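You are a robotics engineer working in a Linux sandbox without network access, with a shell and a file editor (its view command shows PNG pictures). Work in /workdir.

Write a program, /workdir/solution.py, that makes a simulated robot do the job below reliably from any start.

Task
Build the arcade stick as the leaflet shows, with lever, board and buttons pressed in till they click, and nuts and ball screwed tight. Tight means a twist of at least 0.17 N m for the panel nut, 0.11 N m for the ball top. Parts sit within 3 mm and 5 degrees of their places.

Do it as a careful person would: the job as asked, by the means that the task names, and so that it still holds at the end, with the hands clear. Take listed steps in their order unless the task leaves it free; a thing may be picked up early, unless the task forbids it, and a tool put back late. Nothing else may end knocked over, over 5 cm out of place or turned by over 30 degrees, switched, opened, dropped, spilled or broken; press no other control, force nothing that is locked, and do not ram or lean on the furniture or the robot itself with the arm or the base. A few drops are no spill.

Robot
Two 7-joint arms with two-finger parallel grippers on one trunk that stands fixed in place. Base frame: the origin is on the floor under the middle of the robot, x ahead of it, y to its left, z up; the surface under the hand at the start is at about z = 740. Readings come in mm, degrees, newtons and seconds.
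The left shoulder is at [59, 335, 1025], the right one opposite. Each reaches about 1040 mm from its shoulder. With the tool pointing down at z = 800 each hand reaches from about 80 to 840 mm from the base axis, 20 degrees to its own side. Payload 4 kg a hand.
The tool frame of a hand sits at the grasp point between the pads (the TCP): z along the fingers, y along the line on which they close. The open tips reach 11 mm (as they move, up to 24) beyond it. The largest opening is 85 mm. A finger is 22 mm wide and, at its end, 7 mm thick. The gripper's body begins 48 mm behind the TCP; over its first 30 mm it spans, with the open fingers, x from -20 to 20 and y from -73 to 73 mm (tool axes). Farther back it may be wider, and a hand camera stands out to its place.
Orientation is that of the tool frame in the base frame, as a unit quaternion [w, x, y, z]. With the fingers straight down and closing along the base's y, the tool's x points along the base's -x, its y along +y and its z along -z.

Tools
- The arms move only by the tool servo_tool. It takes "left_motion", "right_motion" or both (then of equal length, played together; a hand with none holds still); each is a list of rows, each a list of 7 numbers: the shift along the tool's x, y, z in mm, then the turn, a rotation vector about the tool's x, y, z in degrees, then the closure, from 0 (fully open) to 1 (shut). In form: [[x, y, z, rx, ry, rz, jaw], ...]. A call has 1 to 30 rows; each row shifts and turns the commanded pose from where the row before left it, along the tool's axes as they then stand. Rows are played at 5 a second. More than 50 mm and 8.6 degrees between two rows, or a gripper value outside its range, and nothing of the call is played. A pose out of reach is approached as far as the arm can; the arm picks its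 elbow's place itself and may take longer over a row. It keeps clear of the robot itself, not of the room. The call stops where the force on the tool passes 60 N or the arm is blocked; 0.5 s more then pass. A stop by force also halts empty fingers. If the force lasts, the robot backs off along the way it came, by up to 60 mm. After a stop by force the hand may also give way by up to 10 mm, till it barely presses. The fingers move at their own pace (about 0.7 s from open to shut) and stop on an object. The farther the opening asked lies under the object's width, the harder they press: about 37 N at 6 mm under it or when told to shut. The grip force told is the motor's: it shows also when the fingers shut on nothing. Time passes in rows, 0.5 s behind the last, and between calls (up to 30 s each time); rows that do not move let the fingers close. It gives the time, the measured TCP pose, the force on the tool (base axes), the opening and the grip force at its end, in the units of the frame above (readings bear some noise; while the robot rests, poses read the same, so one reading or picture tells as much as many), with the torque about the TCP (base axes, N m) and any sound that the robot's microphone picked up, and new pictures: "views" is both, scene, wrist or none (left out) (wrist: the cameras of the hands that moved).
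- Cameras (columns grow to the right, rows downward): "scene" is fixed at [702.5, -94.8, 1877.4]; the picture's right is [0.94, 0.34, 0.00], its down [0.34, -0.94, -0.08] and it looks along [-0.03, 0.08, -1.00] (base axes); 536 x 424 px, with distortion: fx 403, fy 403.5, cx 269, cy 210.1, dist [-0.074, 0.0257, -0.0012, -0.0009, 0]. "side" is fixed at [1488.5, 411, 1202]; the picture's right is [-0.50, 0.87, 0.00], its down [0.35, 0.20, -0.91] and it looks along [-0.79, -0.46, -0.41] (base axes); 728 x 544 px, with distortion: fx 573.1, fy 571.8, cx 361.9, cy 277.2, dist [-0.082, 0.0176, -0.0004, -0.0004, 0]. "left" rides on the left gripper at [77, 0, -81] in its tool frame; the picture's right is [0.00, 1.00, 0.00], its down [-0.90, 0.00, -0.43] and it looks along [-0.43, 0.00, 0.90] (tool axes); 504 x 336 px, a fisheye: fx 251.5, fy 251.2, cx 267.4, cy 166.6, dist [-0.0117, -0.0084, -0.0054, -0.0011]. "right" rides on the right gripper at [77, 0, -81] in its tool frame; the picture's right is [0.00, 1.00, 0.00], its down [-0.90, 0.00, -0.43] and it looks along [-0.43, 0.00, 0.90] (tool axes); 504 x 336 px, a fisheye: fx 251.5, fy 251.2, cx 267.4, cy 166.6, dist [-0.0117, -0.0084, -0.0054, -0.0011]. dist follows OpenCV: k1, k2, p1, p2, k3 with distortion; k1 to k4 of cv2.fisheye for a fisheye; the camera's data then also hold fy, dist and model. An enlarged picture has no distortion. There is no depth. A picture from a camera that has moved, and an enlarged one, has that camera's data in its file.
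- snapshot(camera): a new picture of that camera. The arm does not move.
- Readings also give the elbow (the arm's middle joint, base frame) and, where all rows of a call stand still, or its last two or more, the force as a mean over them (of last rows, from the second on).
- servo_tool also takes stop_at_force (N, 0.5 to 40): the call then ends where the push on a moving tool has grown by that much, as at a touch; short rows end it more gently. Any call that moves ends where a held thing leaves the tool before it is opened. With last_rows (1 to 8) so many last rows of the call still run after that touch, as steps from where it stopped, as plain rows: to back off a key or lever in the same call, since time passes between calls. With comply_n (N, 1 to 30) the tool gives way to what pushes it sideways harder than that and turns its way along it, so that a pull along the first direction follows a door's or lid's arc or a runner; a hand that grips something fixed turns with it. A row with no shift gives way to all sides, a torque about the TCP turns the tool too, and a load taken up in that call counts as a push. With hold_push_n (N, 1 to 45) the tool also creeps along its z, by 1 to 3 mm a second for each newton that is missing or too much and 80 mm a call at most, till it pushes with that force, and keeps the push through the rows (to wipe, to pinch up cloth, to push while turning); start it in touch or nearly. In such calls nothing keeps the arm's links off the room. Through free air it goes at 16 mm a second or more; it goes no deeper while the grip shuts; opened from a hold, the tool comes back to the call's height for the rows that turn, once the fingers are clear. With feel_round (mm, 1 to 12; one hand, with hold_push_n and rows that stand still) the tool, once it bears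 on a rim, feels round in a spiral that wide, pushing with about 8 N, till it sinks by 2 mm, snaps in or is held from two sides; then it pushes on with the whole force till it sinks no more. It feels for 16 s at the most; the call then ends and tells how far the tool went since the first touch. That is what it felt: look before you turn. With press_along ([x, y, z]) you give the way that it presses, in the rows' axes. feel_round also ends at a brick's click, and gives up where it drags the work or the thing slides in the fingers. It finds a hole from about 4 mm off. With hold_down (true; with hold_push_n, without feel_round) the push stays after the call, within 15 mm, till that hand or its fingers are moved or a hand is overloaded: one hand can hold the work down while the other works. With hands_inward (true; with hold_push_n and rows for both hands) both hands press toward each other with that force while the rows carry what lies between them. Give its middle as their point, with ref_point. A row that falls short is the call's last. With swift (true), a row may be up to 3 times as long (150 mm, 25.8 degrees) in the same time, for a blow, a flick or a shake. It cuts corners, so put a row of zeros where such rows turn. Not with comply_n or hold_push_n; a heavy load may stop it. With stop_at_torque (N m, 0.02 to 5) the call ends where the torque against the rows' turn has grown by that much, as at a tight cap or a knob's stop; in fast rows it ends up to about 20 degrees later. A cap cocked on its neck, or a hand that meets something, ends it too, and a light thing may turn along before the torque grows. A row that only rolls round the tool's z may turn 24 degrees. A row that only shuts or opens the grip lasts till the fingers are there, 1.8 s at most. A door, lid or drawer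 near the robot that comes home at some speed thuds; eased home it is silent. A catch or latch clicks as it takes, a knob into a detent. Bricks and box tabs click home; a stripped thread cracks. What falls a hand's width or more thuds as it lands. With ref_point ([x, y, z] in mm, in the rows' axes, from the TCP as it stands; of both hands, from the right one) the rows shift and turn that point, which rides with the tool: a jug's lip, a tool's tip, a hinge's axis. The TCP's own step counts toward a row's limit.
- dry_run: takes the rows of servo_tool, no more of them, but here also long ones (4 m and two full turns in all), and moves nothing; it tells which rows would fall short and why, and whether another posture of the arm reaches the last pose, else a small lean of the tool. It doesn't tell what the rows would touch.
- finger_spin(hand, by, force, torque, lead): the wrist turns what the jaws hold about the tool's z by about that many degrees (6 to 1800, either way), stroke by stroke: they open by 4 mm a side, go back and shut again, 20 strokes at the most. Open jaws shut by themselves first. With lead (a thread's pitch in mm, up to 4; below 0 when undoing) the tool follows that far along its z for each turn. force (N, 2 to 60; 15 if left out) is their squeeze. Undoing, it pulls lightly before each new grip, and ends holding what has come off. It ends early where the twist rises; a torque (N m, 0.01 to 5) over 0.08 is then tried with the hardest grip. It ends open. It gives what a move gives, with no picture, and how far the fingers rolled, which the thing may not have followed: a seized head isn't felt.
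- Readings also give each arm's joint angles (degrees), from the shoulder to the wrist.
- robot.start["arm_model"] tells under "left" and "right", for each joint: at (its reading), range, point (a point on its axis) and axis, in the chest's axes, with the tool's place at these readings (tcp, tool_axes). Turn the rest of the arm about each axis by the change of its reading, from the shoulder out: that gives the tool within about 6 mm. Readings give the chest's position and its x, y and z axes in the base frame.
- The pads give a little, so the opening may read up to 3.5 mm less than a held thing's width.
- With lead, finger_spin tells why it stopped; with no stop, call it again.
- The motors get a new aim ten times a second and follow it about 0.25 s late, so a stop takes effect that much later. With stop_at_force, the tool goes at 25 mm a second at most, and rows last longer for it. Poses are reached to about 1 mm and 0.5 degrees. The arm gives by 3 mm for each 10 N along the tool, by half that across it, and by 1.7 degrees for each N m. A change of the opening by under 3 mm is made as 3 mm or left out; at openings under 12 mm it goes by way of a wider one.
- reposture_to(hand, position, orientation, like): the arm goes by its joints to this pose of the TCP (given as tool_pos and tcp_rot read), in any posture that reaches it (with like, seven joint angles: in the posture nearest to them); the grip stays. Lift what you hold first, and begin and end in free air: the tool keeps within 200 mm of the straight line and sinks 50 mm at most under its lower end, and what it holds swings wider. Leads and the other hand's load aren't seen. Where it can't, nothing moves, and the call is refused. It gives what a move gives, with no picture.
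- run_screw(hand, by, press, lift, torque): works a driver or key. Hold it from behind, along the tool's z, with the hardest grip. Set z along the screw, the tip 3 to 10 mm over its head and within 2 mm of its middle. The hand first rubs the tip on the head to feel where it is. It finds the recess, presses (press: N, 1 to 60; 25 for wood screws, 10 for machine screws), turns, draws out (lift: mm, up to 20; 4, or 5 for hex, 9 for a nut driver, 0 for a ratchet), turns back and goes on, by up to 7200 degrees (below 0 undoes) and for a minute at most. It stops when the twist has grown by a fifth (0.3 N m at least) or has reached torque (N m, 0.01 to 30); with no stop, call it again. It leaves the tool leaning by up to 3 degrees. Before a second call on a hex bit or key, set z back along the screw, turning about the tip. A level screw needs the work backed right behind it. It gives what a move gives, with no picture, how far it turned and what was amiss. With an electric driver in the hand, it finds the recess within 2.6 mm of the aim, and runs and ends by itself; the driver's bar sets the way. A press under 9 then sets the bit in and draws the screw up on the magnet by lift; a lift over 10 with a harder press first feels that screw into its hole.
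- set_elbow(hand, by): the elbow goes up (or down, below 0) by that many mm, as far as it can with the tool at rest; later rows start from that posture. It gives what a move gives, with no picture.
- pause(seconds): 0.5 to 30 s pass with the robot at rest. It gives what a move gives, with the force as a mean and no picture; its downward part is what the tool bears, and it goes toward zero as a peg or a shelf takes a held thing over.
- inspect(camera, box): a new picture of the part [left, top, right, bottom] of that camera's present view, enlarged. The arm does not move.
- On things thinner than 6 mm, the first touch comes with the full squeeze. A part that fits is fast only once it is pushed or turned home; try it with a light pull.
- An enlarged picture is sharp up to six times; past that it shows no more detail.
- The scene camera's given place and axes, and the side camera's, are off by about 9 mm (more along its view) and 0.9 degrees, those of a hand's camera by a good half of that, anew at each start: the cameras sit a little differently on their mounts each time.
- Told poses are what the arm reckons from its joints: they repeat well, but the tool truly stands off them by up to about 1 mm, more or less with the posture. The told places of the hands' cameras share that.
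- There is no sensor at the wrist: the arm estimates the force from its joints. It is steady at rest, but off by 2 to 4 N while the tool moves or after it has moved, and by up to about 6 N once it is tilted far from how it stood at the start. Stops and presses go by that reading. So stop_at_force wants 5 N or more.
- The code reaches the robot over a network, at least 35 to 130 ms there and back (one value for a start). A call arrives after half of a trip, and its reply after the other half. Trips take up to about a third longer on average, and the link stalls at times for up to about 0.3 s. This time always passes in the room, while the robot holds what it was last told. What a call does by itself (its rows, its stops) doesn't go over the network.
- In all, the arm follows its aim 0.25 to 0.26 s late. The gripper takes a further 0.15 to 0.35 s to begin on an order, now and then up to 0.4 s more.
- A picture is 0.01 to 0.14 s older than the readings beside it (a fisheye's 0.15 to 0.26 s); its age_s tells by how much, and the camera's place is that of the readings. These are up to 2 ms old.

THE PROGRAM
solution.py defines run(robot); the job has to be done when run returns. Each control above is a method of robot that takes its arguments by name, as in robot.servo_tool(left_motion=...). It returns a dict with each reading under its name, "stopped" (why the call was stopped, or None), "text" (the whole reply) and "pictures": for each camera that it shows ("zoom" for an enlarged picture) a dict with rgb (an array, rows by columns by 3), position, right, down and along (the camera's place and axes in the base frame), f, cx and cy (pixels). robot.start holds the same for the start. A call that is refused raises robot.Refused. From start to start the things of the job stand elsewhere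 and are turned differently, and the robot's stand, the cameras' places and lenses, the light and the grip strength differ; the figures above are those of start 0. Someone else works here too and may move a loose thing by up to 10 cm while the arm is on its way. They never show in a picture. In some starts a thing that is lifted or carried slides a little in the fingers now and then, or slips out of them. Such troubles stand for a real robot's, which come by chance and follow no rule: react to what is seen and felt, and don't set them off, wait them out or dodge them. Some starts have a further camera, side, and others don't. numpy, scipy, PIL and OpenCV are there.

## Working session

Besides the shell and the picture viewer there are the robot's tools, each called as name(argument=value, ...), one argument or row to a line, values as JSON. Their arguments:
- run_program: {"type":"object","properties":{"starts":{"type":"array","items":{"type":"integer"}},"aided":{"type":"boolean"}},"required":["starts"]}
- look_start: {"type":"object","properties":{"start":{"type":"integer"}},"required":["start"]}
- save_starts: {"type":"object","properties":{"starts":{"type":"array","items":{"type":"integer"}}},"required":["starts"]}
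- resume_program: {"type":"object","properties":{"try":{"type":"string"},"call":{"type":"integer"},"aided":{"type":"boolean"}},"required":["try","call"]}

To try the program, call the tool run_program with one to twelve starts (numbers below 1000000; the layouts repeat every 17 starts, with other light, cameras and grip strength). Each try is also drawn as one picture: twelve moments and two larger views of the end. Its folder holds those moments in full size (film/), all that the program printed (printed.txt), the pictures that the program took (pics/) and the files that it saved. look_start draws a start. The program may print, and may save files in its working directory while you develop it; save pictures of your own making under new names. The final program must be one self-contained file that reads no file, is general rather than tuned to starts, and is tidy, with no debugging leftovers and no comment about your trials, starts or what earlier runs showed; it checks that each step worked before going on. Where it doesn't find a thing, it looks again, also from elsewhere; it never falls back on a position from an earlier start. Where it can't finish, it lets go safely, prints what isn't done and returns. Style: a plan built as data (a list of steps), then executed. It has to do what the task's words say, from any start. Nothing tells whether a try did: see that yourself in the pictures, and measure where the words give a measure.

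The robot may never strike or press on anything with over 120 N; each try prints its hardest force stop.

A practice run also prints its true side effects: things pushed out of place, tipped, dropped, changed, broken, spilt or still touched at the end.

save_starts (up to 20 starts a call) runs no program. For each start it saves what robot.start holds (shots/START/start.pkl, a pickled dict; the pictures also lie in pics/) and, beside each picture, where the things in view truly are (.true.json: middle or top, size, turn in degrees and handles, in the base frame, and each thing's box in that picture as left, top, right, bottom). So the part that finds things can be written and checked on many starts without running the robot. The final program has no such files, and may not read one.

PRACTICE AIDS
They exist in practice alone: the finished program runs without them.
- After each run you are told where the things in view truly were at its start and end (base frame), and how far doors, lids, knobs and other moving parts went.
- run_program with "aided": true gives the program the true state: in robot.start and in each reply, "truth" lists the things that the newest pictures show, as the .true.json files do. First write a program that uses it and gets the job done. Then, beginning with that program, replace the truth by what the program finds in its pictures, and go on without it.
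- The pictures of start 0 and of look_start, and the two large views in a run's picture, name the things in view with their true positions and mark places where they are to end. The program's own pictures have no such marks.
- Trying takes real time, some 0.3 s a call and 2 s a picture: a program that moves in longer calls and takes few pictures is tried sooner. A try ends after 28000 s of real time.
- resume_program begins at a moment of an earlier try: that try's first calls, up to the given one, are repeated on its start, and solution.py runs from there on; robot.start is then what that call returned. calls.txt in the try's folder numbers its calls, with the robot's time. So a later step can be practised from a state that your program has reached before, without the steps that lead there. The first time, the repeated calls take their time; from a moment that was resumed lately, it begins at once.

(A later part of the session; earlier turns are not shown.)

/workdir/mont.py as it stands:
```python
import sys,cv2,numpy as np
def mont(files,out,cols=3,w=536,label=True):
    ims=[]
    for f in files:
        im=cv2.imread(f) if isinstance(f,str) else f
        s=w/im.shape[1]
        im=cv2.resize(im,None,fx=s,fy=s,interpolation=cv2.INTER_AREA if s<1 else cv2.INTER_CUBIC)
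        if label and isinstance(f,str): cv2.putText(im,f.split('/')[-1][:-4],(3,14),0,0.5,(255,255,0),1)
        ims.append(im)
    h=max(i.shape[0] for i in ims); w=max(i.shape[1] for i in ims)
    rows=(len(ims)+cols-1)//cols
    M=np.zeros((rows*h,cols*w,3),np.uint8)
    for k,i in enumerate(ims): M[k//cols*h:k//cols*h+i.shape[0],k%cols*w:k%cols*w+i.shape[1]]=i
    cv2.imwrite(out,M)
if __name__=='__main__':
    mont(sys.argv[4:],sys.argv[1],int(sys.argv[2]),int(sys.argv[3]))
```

```bash
cd /workdir && cat src/c_shot.py src/d_solid.py
```

```text
# ---------------------------------------------------------------- pictures

# Brightness and two colour differences; these weigh more, so that shadows count for less than things.
TONES = np.array([[12, 12, 12], [60, -60, 0], [30, 30, -60]], np.float32)


class Shot:
    """A picture with its lens and the camera's pose in the base frame."""

    def __init__(self, picture, fix=np.eye(4)):
        self.rgb = np.asarray(picture["rgb"], np.float32)
        u, _, vt = np.linalg.svd(np.column_stack([picture["right"], picture["down"], picture["along"]]))
        self.told = frame(u @ vt, picture["position"])
        self.pose = self.told @ fix
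        self.f = np.array([picture["f"], picture.get("fy", picture["f"])], float)
        self.centre = np.array([picture["cx"], picture["cy"]], float)
        self.dist = picture.get("dist")
        self.fisheye = picture.get("model") == "fisheye"
        self.size = np.array(self.rgb.shape[1::-1])
        self.hidden = np.zeros(self.rgb.shape[:2], np.uint8)
        self.smooth = cv2.GaussianBlur(self.rgb, (0, 0), 0.7)
        self.tone = cv2.transform(np.log(self.smooth + 30), TONES)
        self.fields, self.blockers = {}, []

    @property
    def eye(self):
        return self.pose[:3, 3]

    def bend(self, xy):
        if self.dist is None:
            return xy
        k, r2 = self.dist, (xy * xy).sum(-1, keepdims=True) + 1e-12
        if self.fisheye:
            t = np.arctan(np.sqrt(r2))
            s = np.minimum(t * t, 1.4)
            return xy * t * (1 + s * (k[0] + s * (k[1] + s * (k[2] + s * k[3])))) / np.sqrt(r2)
        r2 = np.minimum(r2, 1.5)
        p = np.array([k[3], k[2]])
        return xy * (1 + r2 * (k[0] + r2 * (k[1] + r2 * k[4])) + 2 * (xy @ p)[..., None]) + r2 * p

    def project(self, P):
        d = (np.asarray(P, float) - self.eye) @ self.pose[:3, :3]
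        return self.bend(d[..., :2] / np.maximum(d[..., 2:], 1e-3)) * self.f + self.centre

    def rays(self, uv):
        seen = (np.asarray(uv, float) - self.centre) / self.f
        xy = seen + 1e-9
        for _ in range(40 if self.dist is not None else 0):
            xy = xy + seen - self.bend(xy)
        return unit(np.concatenate([xy, np.ones_like(xy[..., :1])], -1) @ self.pose[:3, :3].T)

    def on_plane(self, uv, z):
        d = self.rays(uv)
        return self.eye + d * (z - self.eye[2]) / d[..., 2:]

    def shows(self, uv, margin=2):
        inside = ((uv >= margin) & (uv < self.size - 1 - margin)).all(-1)
        at = np.clip(uv, 0, self.size - 1).astype(int)
        return inside & (self.hidden[at[..., 1], at[..., 0]] == 0)

    def colours(self, uv, image=None):
        image = self.rgb if image is None else image
        grid = np.asarray(uv, np.float32)
        grid = grid if grid.ndim == 3 else grid.reshape(-1, 1, 2)
        out = cv2.remap(image, grid, None, cv2.INTER_LINEAR, borderMode=cv2.BORDER_REPLICATE)
        return out.reshape(np.shape(uv)[:-1] + image.shape[2:])

    def hide(self, mask):
        self.hidden = self.hidden | mask
        for key, field in self.fields.items():
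            if key != "tints":
                field[1:-1, 1:-1][mask > 0] = 0

    def scale(self, P):
        """Pixels per millimetre at P."""
        across = unit(np.cross(P - self.eye, self.pose[:3, 1]))
        return float(np.linalg.norm(self.project(P + across) - self.project(P)))


def top_view(whole, tiles, low, high, plane):
    """A picture and its enlarged tiles, redrawn as seen straight down with 1 mm a pixel on the plane."""
    eye = whole.eye
    xs, ys = np.meshgrid(np.arange(low[0], high[0]), np.arange(high[1], low[1], -1))
    P = np.dstack([xs, ys, np.full(xs.shape, plane)]).astype(np.float32)
    uv = whole.project(P)
    rgb, seen = whole.colours(uv), whole.shows(uv)
    plain = rgb.copy()
    for tile in tiles:
        uv = tile.project(P)
        inside = tile.shows(uv, 4) & seen
        if inside.sum() > 500:
            sharp = tile.colours(uv)[inside]
            rgb[inside] = sharp * np.median((plain[inside][::7] + 1) / (sharp[::7] + 1), axis=0)
    view = Shot({"rgb": rgb, "position": eye, "right": X, "down": -Y, "along": -Z, "f": eye[2] - plane,
                 "cx": eye[0] - low[0], "cy": high[1] - eye[1]})
    view.hidden = (~seen).astype(np.uint8)
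    return view


def ramp(value, off, on):
    return np.clip((value - off) / (on - off), 0, 1)


def tints(shot):
    """Per pixel, how much it looks like each of the kit's colours, as against the table round it."""
    if "tints" not in shot.fields:
        image = np.clip(shot.smooth, 1, 255)
        hue, sat, value = cv2.split(cv2.cvtColor(image / 255, cv2.COLOR_RGB2HSV))
        woody = (shot.hidden == 0) & (sat > 0.3) & (value > 0.15) & (hue > 14) & (hue < 40)
        wood = np.median(hue[woody]) if woody.sum() > 500 else 28.0
        small = cv2.resize(image, None, fx=0.125, fy=0.125, interpolation=cv2.INTER_AREA).astype(np.uint8)
        ground = cv2.resize(cv2.medianBlur(small, 15), tuple(shot.size.tolist())) + 1.0
        hue = wrap(hue - wood)
        out = {"red": ramp(hue, -10, -15) * ramp(hue, -65, -50) * ramp(sat, 0.25, 0.4),
               "yellow": ramp(hue, 7, 12) * ramp(hue, 45, 35) * ramp(sat, 0.15, 0.3),
               "green": ramp(np.abs(hue - 100), 60, 45) * ramp(sat, 0.12, 0.25),
               "blue": ramp(np.abs(wrap(hue + 170)), 40, 25) * ramp(sat, 0.12, 0.25)}
        out = {name: tint * ramp(value, 0.05, 0.1) for name, tint in out.items()}
        neutral = np.maximum(ramp(sat, 0.42, 0.28), ramp(value, 0.16, 0.1))
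        out["white"] = ramp(image[..., 2] / ground[..., 2], 1.08, 1.25) * neutral
        out["black"] = ramp(image[..., 0] / ground[..., 0], 0.85, 0.7) * neutral
        out["brass"] = np.maximum(out["yellow"], out["white"])
        out["grey"] = neutral
        shot.fields["tints"] = {name: (tint * (shot.hidden == 0)).astype(np.float32) for name, tint in out.items()}
    return shot.fields["tints"]


# ---------------------------------------------------------------- shapes and how they are matched to pictures

class Solid:
    """Upright cylinders (x, y, r, z0, z1), boxes (low, high), a sphere, and rings and patches drawn on them."""

    def __init__(self, cylinders=(), boxes=(), sphere=None, rings=(), patches=()):
        self.cylinders = np.array(cylinders, float).reshape(-1, 5)
        self.boxes = np.array(boxes, float).reshape(-1, 2, 3)
        self.sphere, self.rings, self.patches = sphere, list(rings), list(patches)
        self.cloud = self.lines(4.0)[0] if sphere is None else sphere * unit(
            np.array([[math.cos(2.4 * i), math.sin(2.4 * i), math.tan(math.asin(i / 100 - 0.995))] for i in range(200)]))
        self.middle = (self.cloud.min(0) + self.cloud.max(0)) / 2
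        self.radius = np.linalg.norm(self.cloud - self.middle, axis=1).max()

    @staticmethod
    def ring(centre, r, step, u=X, v=Y):
        a = np.linspace(0, 2 * np.pi, max(12, int(2 * np.pi * r / step)), endpoint=False)[:, None]
        return centre + r * (np.cos(a) * u + np.sin(a) * v), np.cos(a) * v - np.sin(a) * u

    @staticmethod
    def segment(a, b, step):
        n = max(2, int(np.linalg.norm(b - a) / step))
        return a + (b - a) * (np.arange(n)[:, None] + 0.5) / n, np.tile(unit(b - a), (n, 1))

    def trace(self, rings, boxes, step):
        out = [(np.zeros((0, 3)), np.zeros((0, 3)))] + [self.ring((x, y, z), r, step) for x, y, r, z in rings]
        for box in np.array(boxes, float):
            for axis in np.flatnonzero(box[1] - box[0] > 0):
                starts = {(box[i, 0], box[j, 1], box[k, 2]) for i, j, k in np.ndindex(2, 2, 2) if (i, j, k)[axis] == 0}
                out += [self.segment(np.array(a), a + np.eye(3)[axis] * (box[1] - box[0]), step) for a in sorted(starts)]
        return tuple(map(np.vstack, zip(*out)))

    @functools.cache
    def lines(self, step):
        """Points and directions along the edges of its cylinders and boxes."""
        return self.trace([(x, y, r, z) for x, y, r, *ends in self.cylinders for z in ends], self.boxes, step)

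    @functools.cache
    def drawn(self, step):
        return self.trace(self.rings, self.patches, step)

    def distance(self, P):
        """How far each point is from the solid; below 0 inside."""
        out = np.linalg.norm(P, axis=1) - self.sphere if self.sphere else np.full(len(P), np.inf)
        excess = [np.maximum(low - P, P - high) for low, high in self.boxes]
        excess += [np.c_[np.hypot(P[:, 0] - x, P[:, 1] - y) - r, np.maximum(z0 - P[:, 2], P[:, 2] - z1)]
                   for x, y, r, z0, z1 in self.cylinders]
        for e in excess:
            out = np.minimum(out, np.linalg.norm(np.maximum(e, 0), axis=1) + np.minimum(e.max(1), 0))
        return out

    def hides(self, P, eye, grow=-0.12):
        """Whether the solid lies between the eye and each point."""
        d = eye - P + 1e-7
        blocked = np.zeros(len(P), bool)
        for low, high in self.boxes:
            a, b = (low - grow - P) / d, (high + grow - P) / d
            blocked |= np.maximum(np.minimum(a, b).max(1), 0) < np.minimum(np.maximum(a, b).min(1), 1)
        for x, y, r, z0, z1 in self.cylinders:
            q, dd = P[:, :2] - (x, y), (d[:, :2] ** 2).sum(1)
            mid = -(q * d[:, :2]).sum(1) / dd
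            half = np.sqrt(np.maximum(mid ** 2 - ((q * q).sum(1) - (r + grow) ** 2) / dd, 0))
            a, b = (z0 - grow - P[:, 2]) / d[:, 2], (z1 + grow - P[:, 2]) / d[:, 2]
            blocked |= np.maximum(np.maximum(mid - half, np.minimum(a, b)), 0) < np.minimum(mid + half, np.maximum(a, b))
        if self.sphere:
            along = np.clip(-(P * d).sum(1) / (d * d).sum(1), 0, 1)[:, None]
            blocked |= np.linalg.norm(P + along * d, axis=1) < self.sphere + grow
        return blocked

    def edges(self, eye, step):
        """The edges seen from the eye, in the solid's own frame: points, directions, and weights that favour its rim."""
        out = [self.drawn(step), self.lines(step)]
        for x, y, r, z0, z1 in self.cylinders:
            to_eye = eye - (x, y, eye[2])
            far = np.linalg.norm(to_eye)
            if far > 1.2 * r and z1 - z0 > 2.5:
                for sign in (1, -1):
                    foot = r * heading(bearing(to_eye) + sign * math.degrees(math.acos(r / far))) + (x, y, 0)
                    out.append(self.segment(foot + z0 * Z, foot + z1 * Z, step))
        if self.sphere:
            k, u = self.sphere / np.linalg.norm(eye), unit(np.cross(eye, (0.3, 0.9, 0.01)))
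            out.append(self.ring(eye * k * k, self.sphere * math.sqrt(1 - k * k), step, u, np.cross(unit(eye), u)))
        P, D = map(np.vstack, zip(*out))
        seen = ~self.hides(P, eye)
        P, D, drawn = P[seen], D[seen], (np.arange(len(P)) < len(self.drawn(step)[0]))[seen]
        side, behind = 0.5 * unit(np.cross(D, eye - P)), P + 2 * self.radius * unit(P - eye)
        inner = self.hides(np.vstack([behind + side, behind - side]), eye).reshape(2, -1).all(0)
        return P, D, np.where(inner & ~drawn, 0.3, 1.0)


def outline(shot, solid, T, step=None):
    """Where a solid's visible edges fall in a picture: points in space, pixels, normals and weights."""
    if step is None:
        step = max(3.0 / shot.scale(apply(T, solid.middle)), solid.radius / 40)
        step = 2.0 ** round(math.log2(step))
    P, D, weight = solid.edges(apply(inverse(T), shot.eye), step)
    P, D = apply(T, P), D @ T[:3, :3].T
    uv = shot.project(P)
    along = shot.project(P + 0.2 * D) - uv
    size = np.linalg.norm(along, axis=1)
    keep = size > 0.25 * (np.percentile(size, 80) if len(size) else 0)
    for blocker, place in shot.blockers:
        back = inverse(place)
        keep &= ~blocker.hides(apply(back, P), apply(back, shot.eye), 0.8)
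    return P[keep], uv[keep], unit(along[keep])[:, ::-1] * (1, -1), weight[keep]


def silhouette(shot, solid, T, grow=0.0):
    mask = np.zeros(shot.hidden.shape, np.uint8)
    hull = cv2.convexHull(np.clip(shot.project(apply(T, solid.cloud)), -3000, 3000).round().astype(np.int32))
    cv2.fillConvexPoly(mask, hull, 1)
    width = int(round(2 * abs(grow) * shot.scale(apply(T, solid.middle))))
    if width:
        cv2.polylines(mask, [hull], True, int(grow > 0), min(width, 200))
    return mask


def doubled(normal):
    return np.c_[normal[:, 0] ** 2 - normal[:, 1] ** 2, 2 * normal[:, 0] * normal[:, 1]]


def edge_field(shot, blur):
    """Per pixel, with a blank border: how clearly an edge runs there, as a vector at twice its normal's angle."""
    if blur not in shot.fields:
        image = cv2.GaussianBlur(shot.tone, (0, 0), math.sqrt(blur ** 2 - 0.5))
        gx, gy = (cv2.Sobel(image, cv2.CV_32F, *k, scale=0.125) for k in ((1, 0), (0, 1)))
        xx, yy, xy = (cv2.transform(a * b, np.ones((1, 3))) for a, b in ((gx, gx), (gy, gy), (gx, gy)))
        field = np.dstack([xx - yy, 2 * xy]) * ((shot.hidden == 0) / (xx + yy + np.float32(1.2 / blur ** 1.4)))[..., None]
        shot.fields[blur] = np.pad(field, ((1, 1), (1, 1), (0, 0)))
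    return shot.fields[blur]


def search(shot, solid, poses, reach, slide=(X, Y)):
    """Tries each pose slid by up to reach mm; gives (score, pose) pairs, the best first."""
    found = []
    for T in poses:
        middle = apply(T, solid.middle)
        _, uv, normal, weight = outline(shot, solid, T)
        if len(uv) < 8:
            continue
        keep = np.linspace(0, len(uv) - 1, min(len(uv), 200)).astype(int)
        uv, wanted = uv[keep], doubled(normal[keep]) * weight[keep, None] / weight[keep].sum()
        span = int(reach * shot.scale(middle)) + 1
        soft = 1.0 if span < 16 else 2.0 if span < 40 else 4.0
        stride = max(int(soft), span // 80)
        offsets = np.arange(-(span // stride), span // stride + 1) * stride
        field = edge_field(shot, soft)
        cols = np.clip(uv[:, :1].round().astype(int) + offsets, -1, shot.size[0]) + 1
        rows = np.clip(uv[:, 1:].round().astype(int) + offsets, -1, shot.size[1]) + 1
        patch = field.reshape(-1, 2).take(rows[:, :, None] * field.shape[1] + cols[:, None, :], axis=0)
        score = (patch.reshape(len(uv), -1, 2) @ np.float32(wanted)[..., None]).sum(0).reshape(len(offsets), -1)
        score[np.hypot(offsets[:, None], offsets) > span] = -1
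        i, j = np.unravel_index(score.argmax(), score.shape)
        ray = shot.rays(shot.project(middle) + (offsets[j], offsets[i]))
        up = np.cross(*slide)
        found.append((float(score[i, j]), shifted(T, shot.eye + ray * ((middle - shot.eye) @ up) / (ray @ up) - middle)))
    return sorted(found, key=lambda pair: -pair[0])


def agreement(shot, solid, T):
    """How well the picture's edges run along the solid's visible outline: 0 by chance, 1 at best."""
    _, uv, normal, weight = outline(shot, solid, T)
    shown = shot.shows(uv)
    if shown.sum() < max(10, 0.25 * len(uv)):
        return 0.0
    field = shot.colours(uv[shown] + 1, edge_field(shot, 1.0))
    return float(np.average((field * doubled(normal[shown])).sum(1), weights=weight[shown]))


def edge_offsets(shot, uv, normal, span):
    """For each outline point, the distance along its normal to the nearest clear edge, and its strength."""
    s = np.arange(-span - 1.5, span + 1.6, 0.5)
    across = normal[:, None, ::-1] * (1, -1)
    line = uv[:, None] + s[:, None] * normal[:, None]
    profile = sum(shot.colours(line + k * across, shot.tone) for k in (-1.2, 0, 1.2)) / 3
    slope = np.linalg.norm(profile[:, 2:] - profile[:, :-2], axis=2)
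    before, here, after, s = slope[:, :-2], slope[:, 1:-1], slope[:, 2:], s[2:-2]
    merit = np.where((here >= before) & (here > after), here / (here + 3) * np.exp(-0.5 * (s / span) ** 2), 0)
    rows, k = np.arange(len(uv)), merit.argmax(1)
    a, b, c = before[rows, k], here[rows, k], after[rows, k]
    offset = s[k] + 0.25 * (a - c) / np.minimum(a - 2 * b + c, -1e-6)
    usable = (merit[rows, k] > 0) & shot.shows(line[:, 0]) & shot.shows(line[:, -1])
    return np.where(usable, offset, 0), usable * b * b / (b * b + 2.0)


def refine(shots, solid, T, freedom, axes=np.eye(3), pivot=None, spans=(4, 3, 2, 2, 1.5)):
    """Fits a pose to the edges in the pictures.

    freedom: how far it may plausibly shift (mm) and turn (degrees) along the given axes.
    """
    start, centre = T, apply(T, solid.middle) if pivot is None else pivot
    freedom, total = np.asarray(freedom, float), np.zeros(6)

    def moved(p):
        return shifted(turned(start, axes @ p[3:], centre), axes @ p[:3])

    for span in spans:
        rows, offsets, weights = [], [], []
        for shot in shots:
            P, uv, normal, _ = outline(shot, solid, T)
            if not len(P):
                continue
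            offset, weight = edge_offsets(shot, uv, normal, span)
            shifts = [axes[:, k] for k in range(3)] + [np.radians(np.cross(axes[:, k], P - centre)) for k in range(3)]
            rows.append(np.column_stack([((shot.project(P + 0.1 * d) - uv) * normal).sum(1) * 10 for d in shifts]))
            offsets.append(offset)
            weights.append(weight)
        if not rows:
            return T
        J, offset, weight = np.vstack(rows) * freedom, np.concatenate(offsets), np.concatenate(weights)
        step, prior = np.zeros(6), total / np.maximum(freedom, 1e-9)
        for width in span * np.array([0.8, 0.5, 0.35, 0.3, 0.3]):
            w = weight / (1 + ((offset - J @ step) / width) ** 2) ** 2
            step = np.linalg.solve(J.T @ (w[:, None] * J) + 3 * np.eye(6), J.T @ (w * offset) - 3 * prior)
        total = total + step * freedom
        T = moved(total)
    return T
```

```bash
cd /workdir && cat src/e_parts.py src/f_hand.py
```

```text
# ---------------------------------------------------------------- the kit, in mm; origins lie under the middle

TABLE = 740.0
RIM, DECK = 52.0, 56.0
LEVER_AT, BOARD_AT = (-82, -24), (-70, 42)
STUDS = [(-115, 58), (115, 58)]
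BUTTON_HOLES = {"red": [(-20, -57), (-20, -17)], "yellow": [(19, -44), (19, -4)],
                "green": [(58, -44), (58, -4)], "blue": [(97, -51), (97, -11)]}
BIG_HOLES = [hole for column in BUTTON_HOLES.values() for hole in column]
SMALL_HOLES = [(19, 56), (58, 56)]
EASEL_LEAN = 29.7


class Kind:
    """A kind of thing.

    rests: how it can lie, as its frame over a point of the table. period: the turn after which it is the same.
    grips: (point, closing direction or None if any across its axis, width, how far the tips go past the point);
    the first one is for fitting it.
    """

    def __init__(self, solid, grips=(), period=0, lying=None, inverted=None, height=0.0, usual="upright"):
        self.solid, self.grips, self.period, self.usual = solid, grips, period, usual
        self.rests = {"upright": frame(p=Z * height)}
        for name, tilt in (("lying", lying), ("inverted", inverted)):
            if tilt:
                R = rot(Y * tilt)
                low = (solid.cloud @ R.T)[:, 2].min()
                self.rests[name] = frame(R, -(R @ solid.middle) * (1, 1, 0) - low * Z)


def box(x, y, z0, z1, at=(0, 0)):
    return (at[0] - x, at[1] - y, z0), (at[0] + x, at[1] + y, z1)


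def button(r, flange, plunger, usual):
    solid = Solid([(0, 0, r, 2.7, 27), (0, 0, flange, 27, 29.7), (0, 0, plunger, 30.7, 34), (0, 0, r - 2, 0, 2.6)])
    return Kind(solid, [((0, 0, 28.3), None, 2 * flange, 5)], lying=85, inverted=180, usual=usual)


CASE = Kind(Solid(
    [(x, y, r, 10, top) for x, y in STUDS for r, top in ((8, RIM), (3, 65))]
    + [(BOARD_AT[0] + x, BOARD_AT[1], r, 10, top) for x in (-24, 24) for r, top in ((5, 15), (2, 20))],
    [box(130, 1.5, 0, RIM, (0, y)) for y in (-83.5, 83.5)] + [box(1.5, 85, 0, RIM, (x, 0)) for x in (-128.5, 128.5)]
    + [box(130, 85, 0, 10)]), period=360)
CASE_MARKS = Solid(CASE.solid.cylinders, [
    box(*size, 10, 16.5, np.add(LEVER_AT, np.multiply(at, (i, j))))
    for i in (-1, 1) for j in (-1, 1) for size, at in (((6, 1.5), (23.5, 28)), ((1.5, 6), (28, 23.5)))])
PANEL = Kind(Solid(
    boxes=[box(130, 85, 0, 4)],
    rings=[(x, y, r, 4) for holes, r in ((BIG_HOLES, 15), (SMALL_HOLES, 12), ([LEVER_AT], 8), (STUDS, 3.3))
           for x, y in holes]), period=360, height=12.0)
LEVER = Kind(
    Solid([(0, 0, 10, 32.5, 35), (0, 0, 3.9, 35, 79.5), (0, 0, 3, 79.5, 87)], [box(26, 26, 0, 30), box(26, 26, 30, 32.5)],
          patches=[box(13.2, 0, 8.7, 22.5, (0, s)) for s in (-26, 26)] + [box(0, 13.2, 8.7, 22.5, (s, 0)) for s in (-26, 26)]),
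    [((0, 0, 29), Y, 52, 6.5), ((0, 0, 16), Y, 52, 9), ((0, 0, 16), X, 52, 9), ((-12, 0, 16), Z, 32.5, 2)],
    period=90, lying=90, usual="lying")
BOARD = Kind(
    Solid(boxes=[box(30, 17, 0, 1.6)] + [box(17, 4.5, 1.6, 13, (0, y)) for y in (-12.5, 12.5)],
          rings=[(x, 0, 2.4, 1.6) for x in (-24, 24)], patches=[box(5, 5, 3, 3)]),
    [((0, 0, 8), Y, 34, 4.5), ((0, 0, 8), X, 34, 4.5)], period=180)
BUTTON, SMALL = button(14.85, 17, 12.7, "upright"), button(11.85, 14, 9.7, "lying")
NUT = Kind(Solid([(0, 0, 12.8, 0, 10)], rings=[(0, 0, 3.3, 10)]), [((0, 0, 5), None, 25.6, 3.5)])
SLEEVE = Kind(Solid([(0, 0, 7, 0, 40.6)], rings=[(0, 0, 4.3, 40.6)]), [((0, 0, 28), None, 14, 5)], lying=90)
COVER = Kind(Solid([(0, 0, 19, 0, 1.6), (0, 0, 9.6, 1.6, 11.4)], rings=[(0, 0, 7.2, 11.4)]), [((0, 0, 7), None, 19.2, 3.8)])
BALL = Kind(Solid(sphere=17.5), [((0, 0, 0), None, 35, 8)], height=17.3)
LEAFLET = Kind(Solid(boxes=[((-210, -3, 0), (210, 0, 305))]), period=360)
LEAFLET.rests["upright"] = frame(rot(X * EASEL_LEAN), Z)
EASEL_FOOT = Solid(boxes=[((-210, -180, 0), (210, -10, 12)), ((-180, -165, 0), (180, -95, 160))])


class Thing:
    def __init__(self, name, kind, colour=None, pose=None):
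        self.name, self.kind, self.colour, self.pose = name, kind, colour, pose
        self.seat = None

    @property
    def middle(self):
        return apply(self.pose, self.kind.solid.middle)

    @property
    def rest(self):
        up = self.pose[2, 2]
        return "upright" if up > 0.7 else "inverted" if up < -0.7 else "lying"

    def bodies(self, pose=None):
        """The solids that it stands in the way with."""
        pose = self.pose if pose is None else pose
        foot = [(EASEL_FOOT, pose @ inverse(LEAFLET.rests["upright"]))] if self.kind is LEAFLET else []
        return [(self.kind.solid, pose)] + foot


def kit():
    things = [Thing("leaflet", LEAFLET, "grey"), Thing("case", CASE, "grey"), Thing("lever", LEVER, "white"),
              Thing("board", BOARD, "green"), Thing("panel", PANEL, "grey"), Thing("sleeve", SLEEVE, "red"),
              Thing("dust cover", COVER, "black"), Thing("ball", BALL, "red")]
    for _ in range(2):
        things += [Thing("nut", NUT, "brass"), Thing("small button", SMALL, "white")]
        things += [Thing(colour + " button", BUTTON, colour) for colour in BUTTON_HOLES]
    return things


def clearance(bodies, centres, radii):
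    """For each row of spheres, the least room between them and the bodies, counted up to 40 mm."""
    P, r = centres.reshape(-1, 3), np.broadcast_to(radii, centres.shape[:-1]).ravel()
    room = np.full(len(P), 40.0)
    for solid, T in bodies:
        corners = apply(T, solid.cloud)
        low, high = corners.min(0) - 40, corners.max(0) + 40
        near = np.flatnonzero(P[:, 2] - r < high[2])
        for axis in (0, 1):
            near = near[(P[near, axis] + r[near] > low[axis]) & (P[near, axis] - r[near] < high[axis])]
        if len(near):
            room[near] = np.minimum(room[near], solid.distance(apply(inverse(T), P[near])) - r[near])
    return room.reshape(centres.shape[:-1]).min(-1)


# ---------------------------------------------------------------- the hands

SPAN = (262.0, 726.0)
STAND = 125.0


class Trouble(Exception):
    """A step didn't go as it should."""


def tip(opening):
    """How far the fingertips reach beyond the TCP."""
    return math.sqrt(57 ** 2 - (opening / 2 - 5.5) ** 2) - 32.8


def hand_spheres(opening):
    """The gripper and its camera as spheres (x, y, z, r) in the tool frame."""
    h, t = opening / 2, tip(opening)
    half = [(x, h + 1, t - 1, 1) for x in (-10, 10)] + [(x, h + 6, t - 1, 1) for x in (-10, 10)]
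    half += [(x, h + 3.5, t - z, 3.5) for x in (-7.5, 0, 7.5) for z in (3.5, 11, 19, 27, 34)]
    half += [(x, h + 9, t - z, 4) for x in (-4, 4) for z in (10, 19, 28)]
    half += [(x, h + y, t - 48, 11) for x in (-7, 7) for y in (7, 17)]
    half += [(x, 44 + opening / 5.3, -70, 13) for x in (-6, 6)]
    half += [(0, 22, -68, 20), (-41, 10, -84, 16), (52, 25, -131, 23)]
    rest = [(0, 0, -68, 20), (80, 0, -87, 25), (50, 0, -100, 22), (0, 0, -100, 41), (0, 0, -130, 43)]
    rest += [(0, 0, z, 48) for z in (-165, -205, -245, -280)]
    return np.array(half + [(x, -y, z, r) for x, y, z, r in half] + rest, float)


def placed(poses, spheres):
    return np.einsum("...ij,nj->...ni", poses[..., :3, :3], spheres[:, :3]) + poses[..., None, :3, 3]


class Way:
    """Tool poses that follow each other, the first in free air; note says what they are for."""

    def __init__(self, poses, cost=0.0, note=None):
        self.poses, self.cost, self.note = poses, cost, note
        self.hand = self.posture = None


class Hand:
    def __init__(self, robot, name, readings):
        self.robot, self.name, self.readings = robot, name, readings
        chest = frame(np.array(readings["chest axes"], float).T, readings["chest position"])
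        self.arm = Kinematics(readings["arm_model"][name], chest)
        self.opening = min(85.0, self.width)
        self.load = self.hold = None
        self.lens = readings["pictures"][name]
        self.mount = inverse(self.pose) @ Shot(self.lens).told
        self.fix = None

    # readings

    def read(self, key):
        return self.readings[f"{self.name}_{key}"]

    @property
    def pose(self):
        w, x, y, z = self.read("tcp_rot")
        return frame(Rotation.from_quat([x, y, z, w]).as_matrix(), self.read("tool_pos"))

    @property
    def joints(self):
        return np.array(self.read("joint angles"), float)

    @property
    def force(self):
        return np.array(self.read("ft_force"), float)

    @property
    def width(self):
        return float(self.read("width"))

    # what it can do

    def spheres(self, opening=None, load=None):
        """The hand's spheres with those of a load, given as (thing, its pose in the tool frame)."""
        own = hand_spheres(self.opening if opening is None else opening)
        if load is None:
            return own
        cloud = apply(load[1], load[0].kind.solid.cloud)
        cloud = cloud[np.linspace(0, len(cloud) - 1, min(len(cloud), 70)).astype(int)]
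        return np.vstack([own, np.c_[cloud, np.zeros(len(cloud))]])

    def arm_room(self, points, bodies):
        s = np.linspace(0.1, 1, 10)[:, None]
        links = np.concatenate([points[:, None, a] + s * (points[:, None, b] - points[:, None, a]) for a, b in ((1, 3), (3, 5))], 1)
        radii = np.r_[[54] * 9, 64, [50] * 9, 58]
        return np.minimum(clearance(bodies, links, radii), (links[..., 2] - radii).min(1) - TABLE)

    def feasible(self, ways, bodies, opening, roll=0):
        """Yields the ways that the arm can follow clear of the bodies, about the cheapest first."""
        ways = [w for w in ways if all(SPAN[0] < s < SPAN[1] for s in self.arm.span(np.array(w.poses)))]
        if not ways:
            return
        spheres, goals = hand_spheres(opening), np.array([w.poses for w in ways])
        centres, radii = placed(goals, spheres), spheres[:, 3]
        free = ((centres[..., 2] - radii).min((1, 2)) > TABLE + 0.5) & ((centres[..., 0] - radii).min((1, 2)) > STAND)
        room = np.full(len(ways), -1.0)
        room[free] = clearance(bodies, centres[free], radii).min(1)
        stretch = np.maximum(self.arm.span(goals).max(1) - 670, 0)
        cost = np.array([w.cost for w in ways]) + 12 / (1 + np.maximum(room, 0)) + stretch / 20
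        order = [i for i in np.argsort(cost, kind="stable") if room[i] > 0]
        for first in range(0, len(order), 16):
            batch = np.array(order[first:first + 16])
            index, Q = self.arm.postures(goals[batch, -1])
            index, extra = batch[index], np.zeros(len(Q))
            for k in reversed(range(goals.shape[1])):
                if not len(Q):
                    break
                Q, good = self.arm.solve(goals[index, k], Q)
                points, slack = self.arm.chain(Q)[1], self.arm.slack(Q)
                room = self.arm_room(points, bodies)
                extra = np.maximum(extra, 20 / (3 + np.maximum(room, 0)) + 20 / np.maximum(slack, 1))
                good &= (room > 0) & (slack > 5) & (np.abs(Q[:, 6]) < 170 - roll)
                index, Q, extra = index[good], Q[good], extra[good]
            total = cost[index] + extra + np.abs(Q[:, 2]) / 60 + np.abs(Q - self.joints).max(1) / 90
            for i in np.argsort(total):
                way = ways[index[i]]
                if way.hand is not self:
                    way.hand, way.posture, way.cost = self, Q[i], total[i]
                    yield way

    def route(self, goal, bodies):
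        """Postures that lead to the goal clear of the bodies, lifting the arm at the shoulder where it must."""
        spheres = self.spheres(load=self.load and (self.load, self.hold))

        def room(Q):
            T, points, _ = self.arm.chain(Q)
            centres, radii = placed(T, spheres), spheres[:, 3]
            return np.min([clearance(bodies, centres, radii), (centres[..., 2] - radii).min(1) - TABLE,
                           self.arm_room(points, bodies) + 10], 0)

        def leg(a, b):
            return room(np.linspace(a, b, 2 + int(np.abs(b - a).max() / 2.5)))

        need = min(15.0, room([self.joints, goal]).min() - 1.5)
        lifts = (0, 5, 10, 18, 30, 45, 60)
        for up, down in sorted(((a, b) for a in lifts for b in lifts), key=lambda pair: sum(pair) + 4 * np.count_nonzero(pair)):
            stops = [self.joints, self.joints - up * np.eye(7)[1], goal - down * np.eye(7)[1], goal]
            if all(leg(stops[i], stops[i + 1]).min() >= need for i in (1, 0, 2)):
                return stops
        raise Trouble(f"the {self.name} arm finds no free way")

    # moving

    def call(self, control, **arguments):
        reply = getattr(self.robot, control)(**arguments)
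        self.readings.update({key: value for key, value in reply.items() if key != "pictures"})
        return reply

    def travel(self, posture, pose, bodies):
        """Goes by the joints to a posture, whose tool pose is given."""
        stops = self.route(posture, bodies)
        vias = []
        for a, b in zip(stops, stops[1:]):
            pieces = math.ceil(np.abs(b - a)[:6].max() / 55)
            vias += [a + (b - a) * (i + 1) / pieces for i in range(pieces)]
        vias = vias[:-1] + [posture]
        for q in vias:
            T = pose if q is posture else self.arm.chain(q)[0][0]
            x, y, z, w = Rotation.from_matrix(T[:3, :3]).as_quat().tolist()
            reply = self.call("reposture_to", hand=self.name, position=T[:3, 3].tolist(), orientation=[w, x, y, z],
                              like=q.tolist())
            if reply["stopped"]:
                raise Trouble(f"the {self.name} arm stopped on its way: {reply['stopped']}")

    def play(self, poses, still=0, **options):
        """Plays the steps from each pose to the next as rows."""
        jaw = 1 - self.opening / 85
        steps = [inverse(a) @ b for a, b in zip(poses, poses[1:])]
        rows = [[*S[:3, 3].tolist(), *rotvec(S).tolist(), jaw] for S in steps] + [[0.0] * 6 + [jaw]] * still
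        for first in range(0, len(rows), 30):
            reply = self.call("servo_tool", **{self.name + "_motion": rows[first:first + 30]}, **options)
            if reply["stopped"]:
                break
        return reply

    def move(self, goal, pace=20.0, still=0, **options):
        """A straight move of pace mm a row."""
        shift, turn = gap(self.pose, goal)
        steps = max(1, math.ceil(max(shift, 3.5 * turn) / pace))
        return self.play([self.pose] + glide(self.pose, goal, steps), still, **options)

    def settle(self, goal, within=0.35):
        """Moves to the goal and takes out what the arm falls short by."""
        for _ in range(3):
            self.move(goal, still=1)
            shift, turn = gap(self.pose, goal)
            if shift < within and turn < within:
                break

    def open_to(self, opening):
        self.opening = float(np.clip(opening, 0, 85))
        return self.play([], 1)
```

```bash
cd /workdir && cat src/g_sight.py devlib.py dev1.py
```

```text
# ---------------------------------------------------------------- finding things

SURE = 0.24


def colour_share(shot, thing, T):
    """How much of its silhouette has the thing's colour, and how little of what is just round it."""
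    solid, tint = thing.kind.solid, tints(shot)[thing.colour]
    hull = cv2.convexHull(shot.project(apply(T, solid.cloud)).astype(np.float32))[:, 0]
    middle = shot.project(apply(T, solid.middle))
    inside = (middle + (hull - middle) * np.array([0.35, 0.55, 0.7, 0.85])[:, None, None]).reshape(-1, 2)
    around = hull + unit(hull - middle) * 5 * shot.scale(apply(T, solid.middle))
    share = min(1.0, shot.colours(inside, tint).mean() / (0.5 if thing.kind in (BUTTON, BALL, SMALL, NUT) else 0.25))
    return float(share * (1 - shot.colours(around, tint).mean() * (thing.colour in BUTTON_HOLES)))


def resting(kind, rest, spot, step=None):
    """The poses of a kind that rests so with its middle over a spot."""
    period = 360 if rest == "lying" else kind.period
    step = step or np.clip(600 / kind.solid.radius, 6, 20)
    lie = kind.rests[rest]
    lie = shifted(lie, -apply(lie, kind.solid.middle) * (1, 1, 0))
    return [flat(*spot, yaw) @ lie for yaw in np.linspace(0, period, max(1, math.ceil(period / step)), endpoint=False)]


def fit_resting(shot, solid, poses, reach, turns=True, tries=3):
    """The best of the poses, slid and turned on the surface that they rest on: (agreement, pose)."""
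    best = 0.0, poses[0]
    for _, T in search(shot, solid, poses, reach)[:tries]:
        step = min(4.0, 200 / solid.radius)
        for near in (15.0, 4.0) if reach > 30 else (4.0,):
            options = [turned(T, Z * step * k, apply(T, solid.middle)) for k in (range(-2, 3) if turns else [0])]
            T = (search(shot, solid, options, near) or [(0, T)])[0][1]
        T = refine([shot], solid, T, [4, 4, 0, 0, 0, 4 * turns])
        best = max(best, (agreement(shot, solid, T), T), key=lambda pair: pair[0])
    return best


def case_facing(shot, T):
    """The case's outline is the same after half a turn; its studs, pegs and brackets are not."""
    options = [T, T @ flat(0, 0, 0, 180)]
    return max(options, key=lambda T: sum(score for score, _ in search(shot, CASE_MARKS, [T], 4)))


def round_spots(view, inner, outer, count):
    """Pixels of a top view that edges run round at about these radii."""
    dx, dy = np.meshgrid(*[np.arange(-outer, outer + 1.0)] * 2)
    r2 = np.maximum(dx * dx + dy * dy, 1)
    ring = (r2 >= inner ** 2) * (r2 <= outer ** 2) / r2 ** 1.5
    field = edge_field(view, 1.0)[1:-1, 1:-1]
    heat = sum(cv2.filter2D(field[..., k], -1, np.float32(ring * lobes), borderType=cv2.BORDER_CONSTANT)
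               for k, lobes in enumerate((dx * dx - dy * dy, 2 * dx * dy)))
    heat = cv2.GaussianBlur(heat, (0, 0), 2.0) * (view.hidden == 0)
    spots = []
    while len(spots) < count:
        v, u = np.unravel_index(heat.argmax(), heat.shape)
        spots.append(np.array([u, v], float))
        cv2.circle(heat, (int(u), int(v)), outer + 4, -1, -1)
    return spots


def sightings(view, thing, spots, floor):
    """How well the thing fits at each of the spots that have its colour: (score, pose) pairs."""
    kind, out = thing.kind, []
    patch = np.dstack(np.meshgrid(*[np.linspace(-0.5, 0.5, 9) * kind.solid.radius] * 2))
    for uv in spots:
        if view.colours(uv + patch, tints(view)[thing.colour]).mean() > (0.03 if kind is SLEEVE else 0.15):
            for rest, lie in kind.rests.items():
                height = apply(lie, kind.solid.middle)[2]
                poses = resting(kind, rest, view.on_plane(uv, floor + height) - height * Z)
                score, T = fit_resting(view, kind.solid, poses, 0.65 * kind.solid.radius, len(poses) > 1)
                out.append((score * colour_share(view, thing, T) * (1 if rest == kind.usual else 0.8), T))
    return out


def large_sighting(view, thing):
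    kind = thing.kind
    if kind is LEAFLET:
        poses = [flat(x, y, TABLE, yaw) @ kind.rests["upright"]
                 for x in range(450, 900, 100) for y in range(-400, 100, 100) for yaw in range(-21, 22, 7)]
        poses = [T for _, T in search(view, kind.solid, poses, 70)[:20]]
        return fit_resting(view, kind.solid, poses, 39)
    poses = [T for _, T in search(view, kind.solid, resting(kind, "upright", (750, 50, TABLE)), 480)[:10]]
    score, T = fit_resting(view, kind.solid, poses, 39)
    return score, case_facing(view, T) if kind is CASE else T


def identify(view, things, floor=TABLE):
    """Gives each thing the best place in a top view that no other has a better claim to: {thing: pose}."""
    found = {}

    def claim(thing, score, T):
        if score > SURE and thing not in found and view.shows(view.project(apply(T, thing.kind.solid.middle))):
            found[thing] = T
            thing.score = score
            view.hide(silhouette(view, thing.kind.solid, T, 3.0))

    for thing in [t for kind in (LEAFLET, PANEL, CASE) for t in things if t.kind is kind]:
        claim(thing, *large_sighting(view, thing))
    for kinds, inner, outer, count in (((LEVER, BOARD), 14, 32, 30), ((BUTTON, BALL, SMALL, NUT, COVER, SLEEVE), 5, 19, 34)):
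        group, seen = [t for t in things if t.kind in kinds], {}
        spots = round_spots(view, inner, outer, count) if group else []
        for thing in group:
            if thing.name not in seen:
                seen[thing.name] = sightings(view, thing, spots, floor)
        for score, T, thing in sorted(((*pair, t) for t in group for pair in seen[t.name]), key=lambda c: -c[0]):
            claim(thing, score, T)
    return found


def adjust_camera(observations, marks, looseness, spread):
    """Finds how a camera sits off its told pose, from (shot, mark's index, pixel) observations of level marks.

    looseness: by how many mm the marks may be off. Gives the camera's correction and the marks.
    """
    def misses(x):
        fix, P = frame(rot(x[3:6]), x[:3]), marks + np.c_[x[6:].reshape(-1, 2), np.zeros(len(marks))]
        out = [0.3 * x[:6] / spread, 0.3 * x[6:] / looseness]
        for shot, i, uv in observations:
            shot.pose = shot.told @ fix
            out.append((shot.project(P[i]) - uv) / shot.scale(P[i]))
        return np.concatenate(out)

    x = least_squares(misses, np.zeros(6 + 2 * len(marks)), loss="cauchy", f_scale=0.6,
                      x_scale=np.r_[spread, np.full(2 * len(marks), looseness)]).x
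    residue = np.abs(misses(x)[len(x):])
    return frame(rot(x[3:6]), x[:3]), marks + np.c_[x[6:].reshape(-1, 2), np.zeros(len(marks))], residue
import glob,json,pickle,os,sys,time
for f in sorted(glob.glob('/workdir/src/[a-x]_*.py')): exec(compile(open(f).read(),f,'exec'))
from mont import mont
np.set_printoptions(suppress=True,precision=2,linewidth=200)
def loadpic(f):
    f=f[:-4] if f.endswith('.png') else f
    d=json.load(open(f+'.json'));d['rgb']=cv2.imread(f+'.png')[...,::-1];return d
def draw(shot,items,k=2,crop=None,gain=1):
    im=np.clip(255*(shot.rgb/255)**(1/gain),0,255).astype(np.uint8)[...,::-1]
    x0=y0=0
    if crop is not None:
        P,half=crop;c=shot.project(np.array(P,float));h=half*shot.scale(np.array(P,float));x0,y0=c-h;k=k/(2*h)
        im=cv2.warpAffine(im,np.array([[k,0,-x0*k],[0,k,-y0*k]]),(int(2*h*k+.5),)*2,flags=cv2.INTER_CUBIC)
    else: im=cv2.warpAffine(im,np.array([[k,0,0],[0,k,0]],float),(int(im.shape[1]*k),int(im.shape[0]*k)),flags=cv2.INTER_CUBIC)
    for solid,T in items:
        _,uv,_,_=outline(shot,solid,T)
        for p in (uv-(x0,y0))*k:
            if abs(p).max()<5000: cv2.circle(im,tuple((p*16).round().astype(int).tolist()),12,(255,0,255),-1,cv2.LINE_AA,4)
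    return im
def sharp(shot,solid,T,step=.5):
    _,uv,n,_=outline(shot,solid,T,step)
    ok=shot.shows(uv);uv,n=uv[ok],n[ok]
    a=shot.colours(uv+n*.8,shot.smooth);b=shot.colours(uv-n*.8,shot.smooth)
    g=np.linalg.norm(a-b,axis=1)/(1+.011*(a+b).mean(1))
    return (g/(g+5)).mean()
def fitdims(make,p,views,free,steps=(.8,.4,.2,.1),fixed=(),step=.5,shared=False):
    p=np.array(p,float)
    for h in steps:
        for rep in range(2):
            S=make(p)
            if shared:
                T=refine([s for s,_ in views],S,views[0][1],free)[0];views=[(s,T) for s,_ in views]
            else: views=[(s,refine([s],S,T,free)[0]) for s,T in views]
            for i in range(len(p)):
                if i in fixed: continue
                c=[]
                for k in (0,-2,-1,1,2):
                    q=p.copy();q[i]+=k*h;S=make(q);c.append((sum(sharp(s,S,T,step) for s,T in views),-abs(k),q[i]))
                p[i]=max(c)[2]
    print('dims',p,[T[:3,3] for _,T in views]);return p,views
exec(open('/workdir/devlib.py').read().replace("from mont import mont",""))
class Spy:
    """logs each call"""
    def __init__(s,robot,echo=False):
        s.r=robot;s.start=robot.start;s.Refused=robot.Refused;s.f=open('log.txt','w');s.n=0;s.p=0;s.truth=robot.start.get('truth');s.cpu=time.process_time()
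    def note(s,*a): print(*a,file=s.f,flush=True)
    def __getattr__(s,name):
        def f(**k):
            s.n+=1;cpu=time.process_time()-s.cpu
            h=k.get('hand') or ('left' if 'left_motion' in k else 'right' if 'right_motion' in k else None)
            a={q:(f'{len(v)}r{np.sum(v,0)[:6].round(1).tolist()}j{v[-1][6]:.2f}'.replace(' ','') if q.endswith('_motion') else np.round(v,1).tolist() if isinstance(v,(list,float)) else v) for q,v in k.items() if q not in('hand','orientation','like')}
            a=' '.join(f'{q.replace("_motion","")}={v}' for q,v in a.items())
            try: r=getattr(s.r,name)(**k)
            except s.Refused as e: s.note(s.n,name,h,a,'REFUSED',e);s.n-=1;raise
            s.cpu=time.process_time();s.p+=len(r.get('pictures') or {})
            if r.get('truth'): s.truth=r['truth']
            o=f"{s.n} t{r.get('t')} {name} {a}"+(f' cpu{cpu:.1f}' if cpu>.5 else '')
            if h:
                extra=[l for l in r['text'].split('\n') if not l.startswith(('t:','left_','right_','chest','left joints','right joints','truth'))]
                o+=f" -> {h[0]} {r[h+'_tool_pos']} F{r[h+'_ft_force']} M{r[h+'_torque']} w{r[h+'_width']} g{r[h+'_grip_force']}".replace(', ',',')
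                if 'like' in k: o+=f" q{np.round(r[h+'_joint angles']).astype(int).tolist()} dq{np.abs(np.array(r[h+'_joint angles'])-k['like']).max():.1f}".replace(', ',',')
                o+=f" {('STOP '+r['stopped']) if r['stopped'] else ''} {extra or ''}"
                ks=[q for q in r if q not in('stopped','text','t','pictures','truth') and not q.startswith(('left_','right_','chest','left j','right j'))]
                if ks: o+=f" keys{ {q:r[q] for q in ks} }"
            else: o+=f' pic{s.p}'
            s.note(o);return r
        return f
KINDS={'arcade stick case':CASE,'top panel':PANEL,'shaft sleeve':SLEEVE,'dust cover':COVER,'lever unit':LEVER,'encoder board':BOARD,'arcade button':BUTTON,'small button':SMALL}
def truth_things(s):
    th={}
    for f in glob.glob(f'/workdir/shots/{s%17}/pics/*.true.json'):
        for t in json.load(open(f))['things']: th[t['name'],tuple(t['centre'])]=t
    out=[]
    for t in th.values():
        k=KINDS[t['name']];x,y,_=t['centre']
        if t['tilt']>45: T=flat(x,y,740,t['yaw']+LYING_YAW.get(t['name'],0))@k.rests['lying']
        else: T=flat(x,y,740,t['yaw'])@k.rests['upright']
        out.append(Thing(t['name'],k,None,T))
    e=pickle.load(open('/workdir/tmp/easels.pkl','rb'))[s%17]
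    out.append(Thing('easel',LEAFLET,None,flat(e[0],e[1],740,e[2])@LEAFLET.rests['upright']))
    return out
LYING_YAW={'lever unit':180}
```

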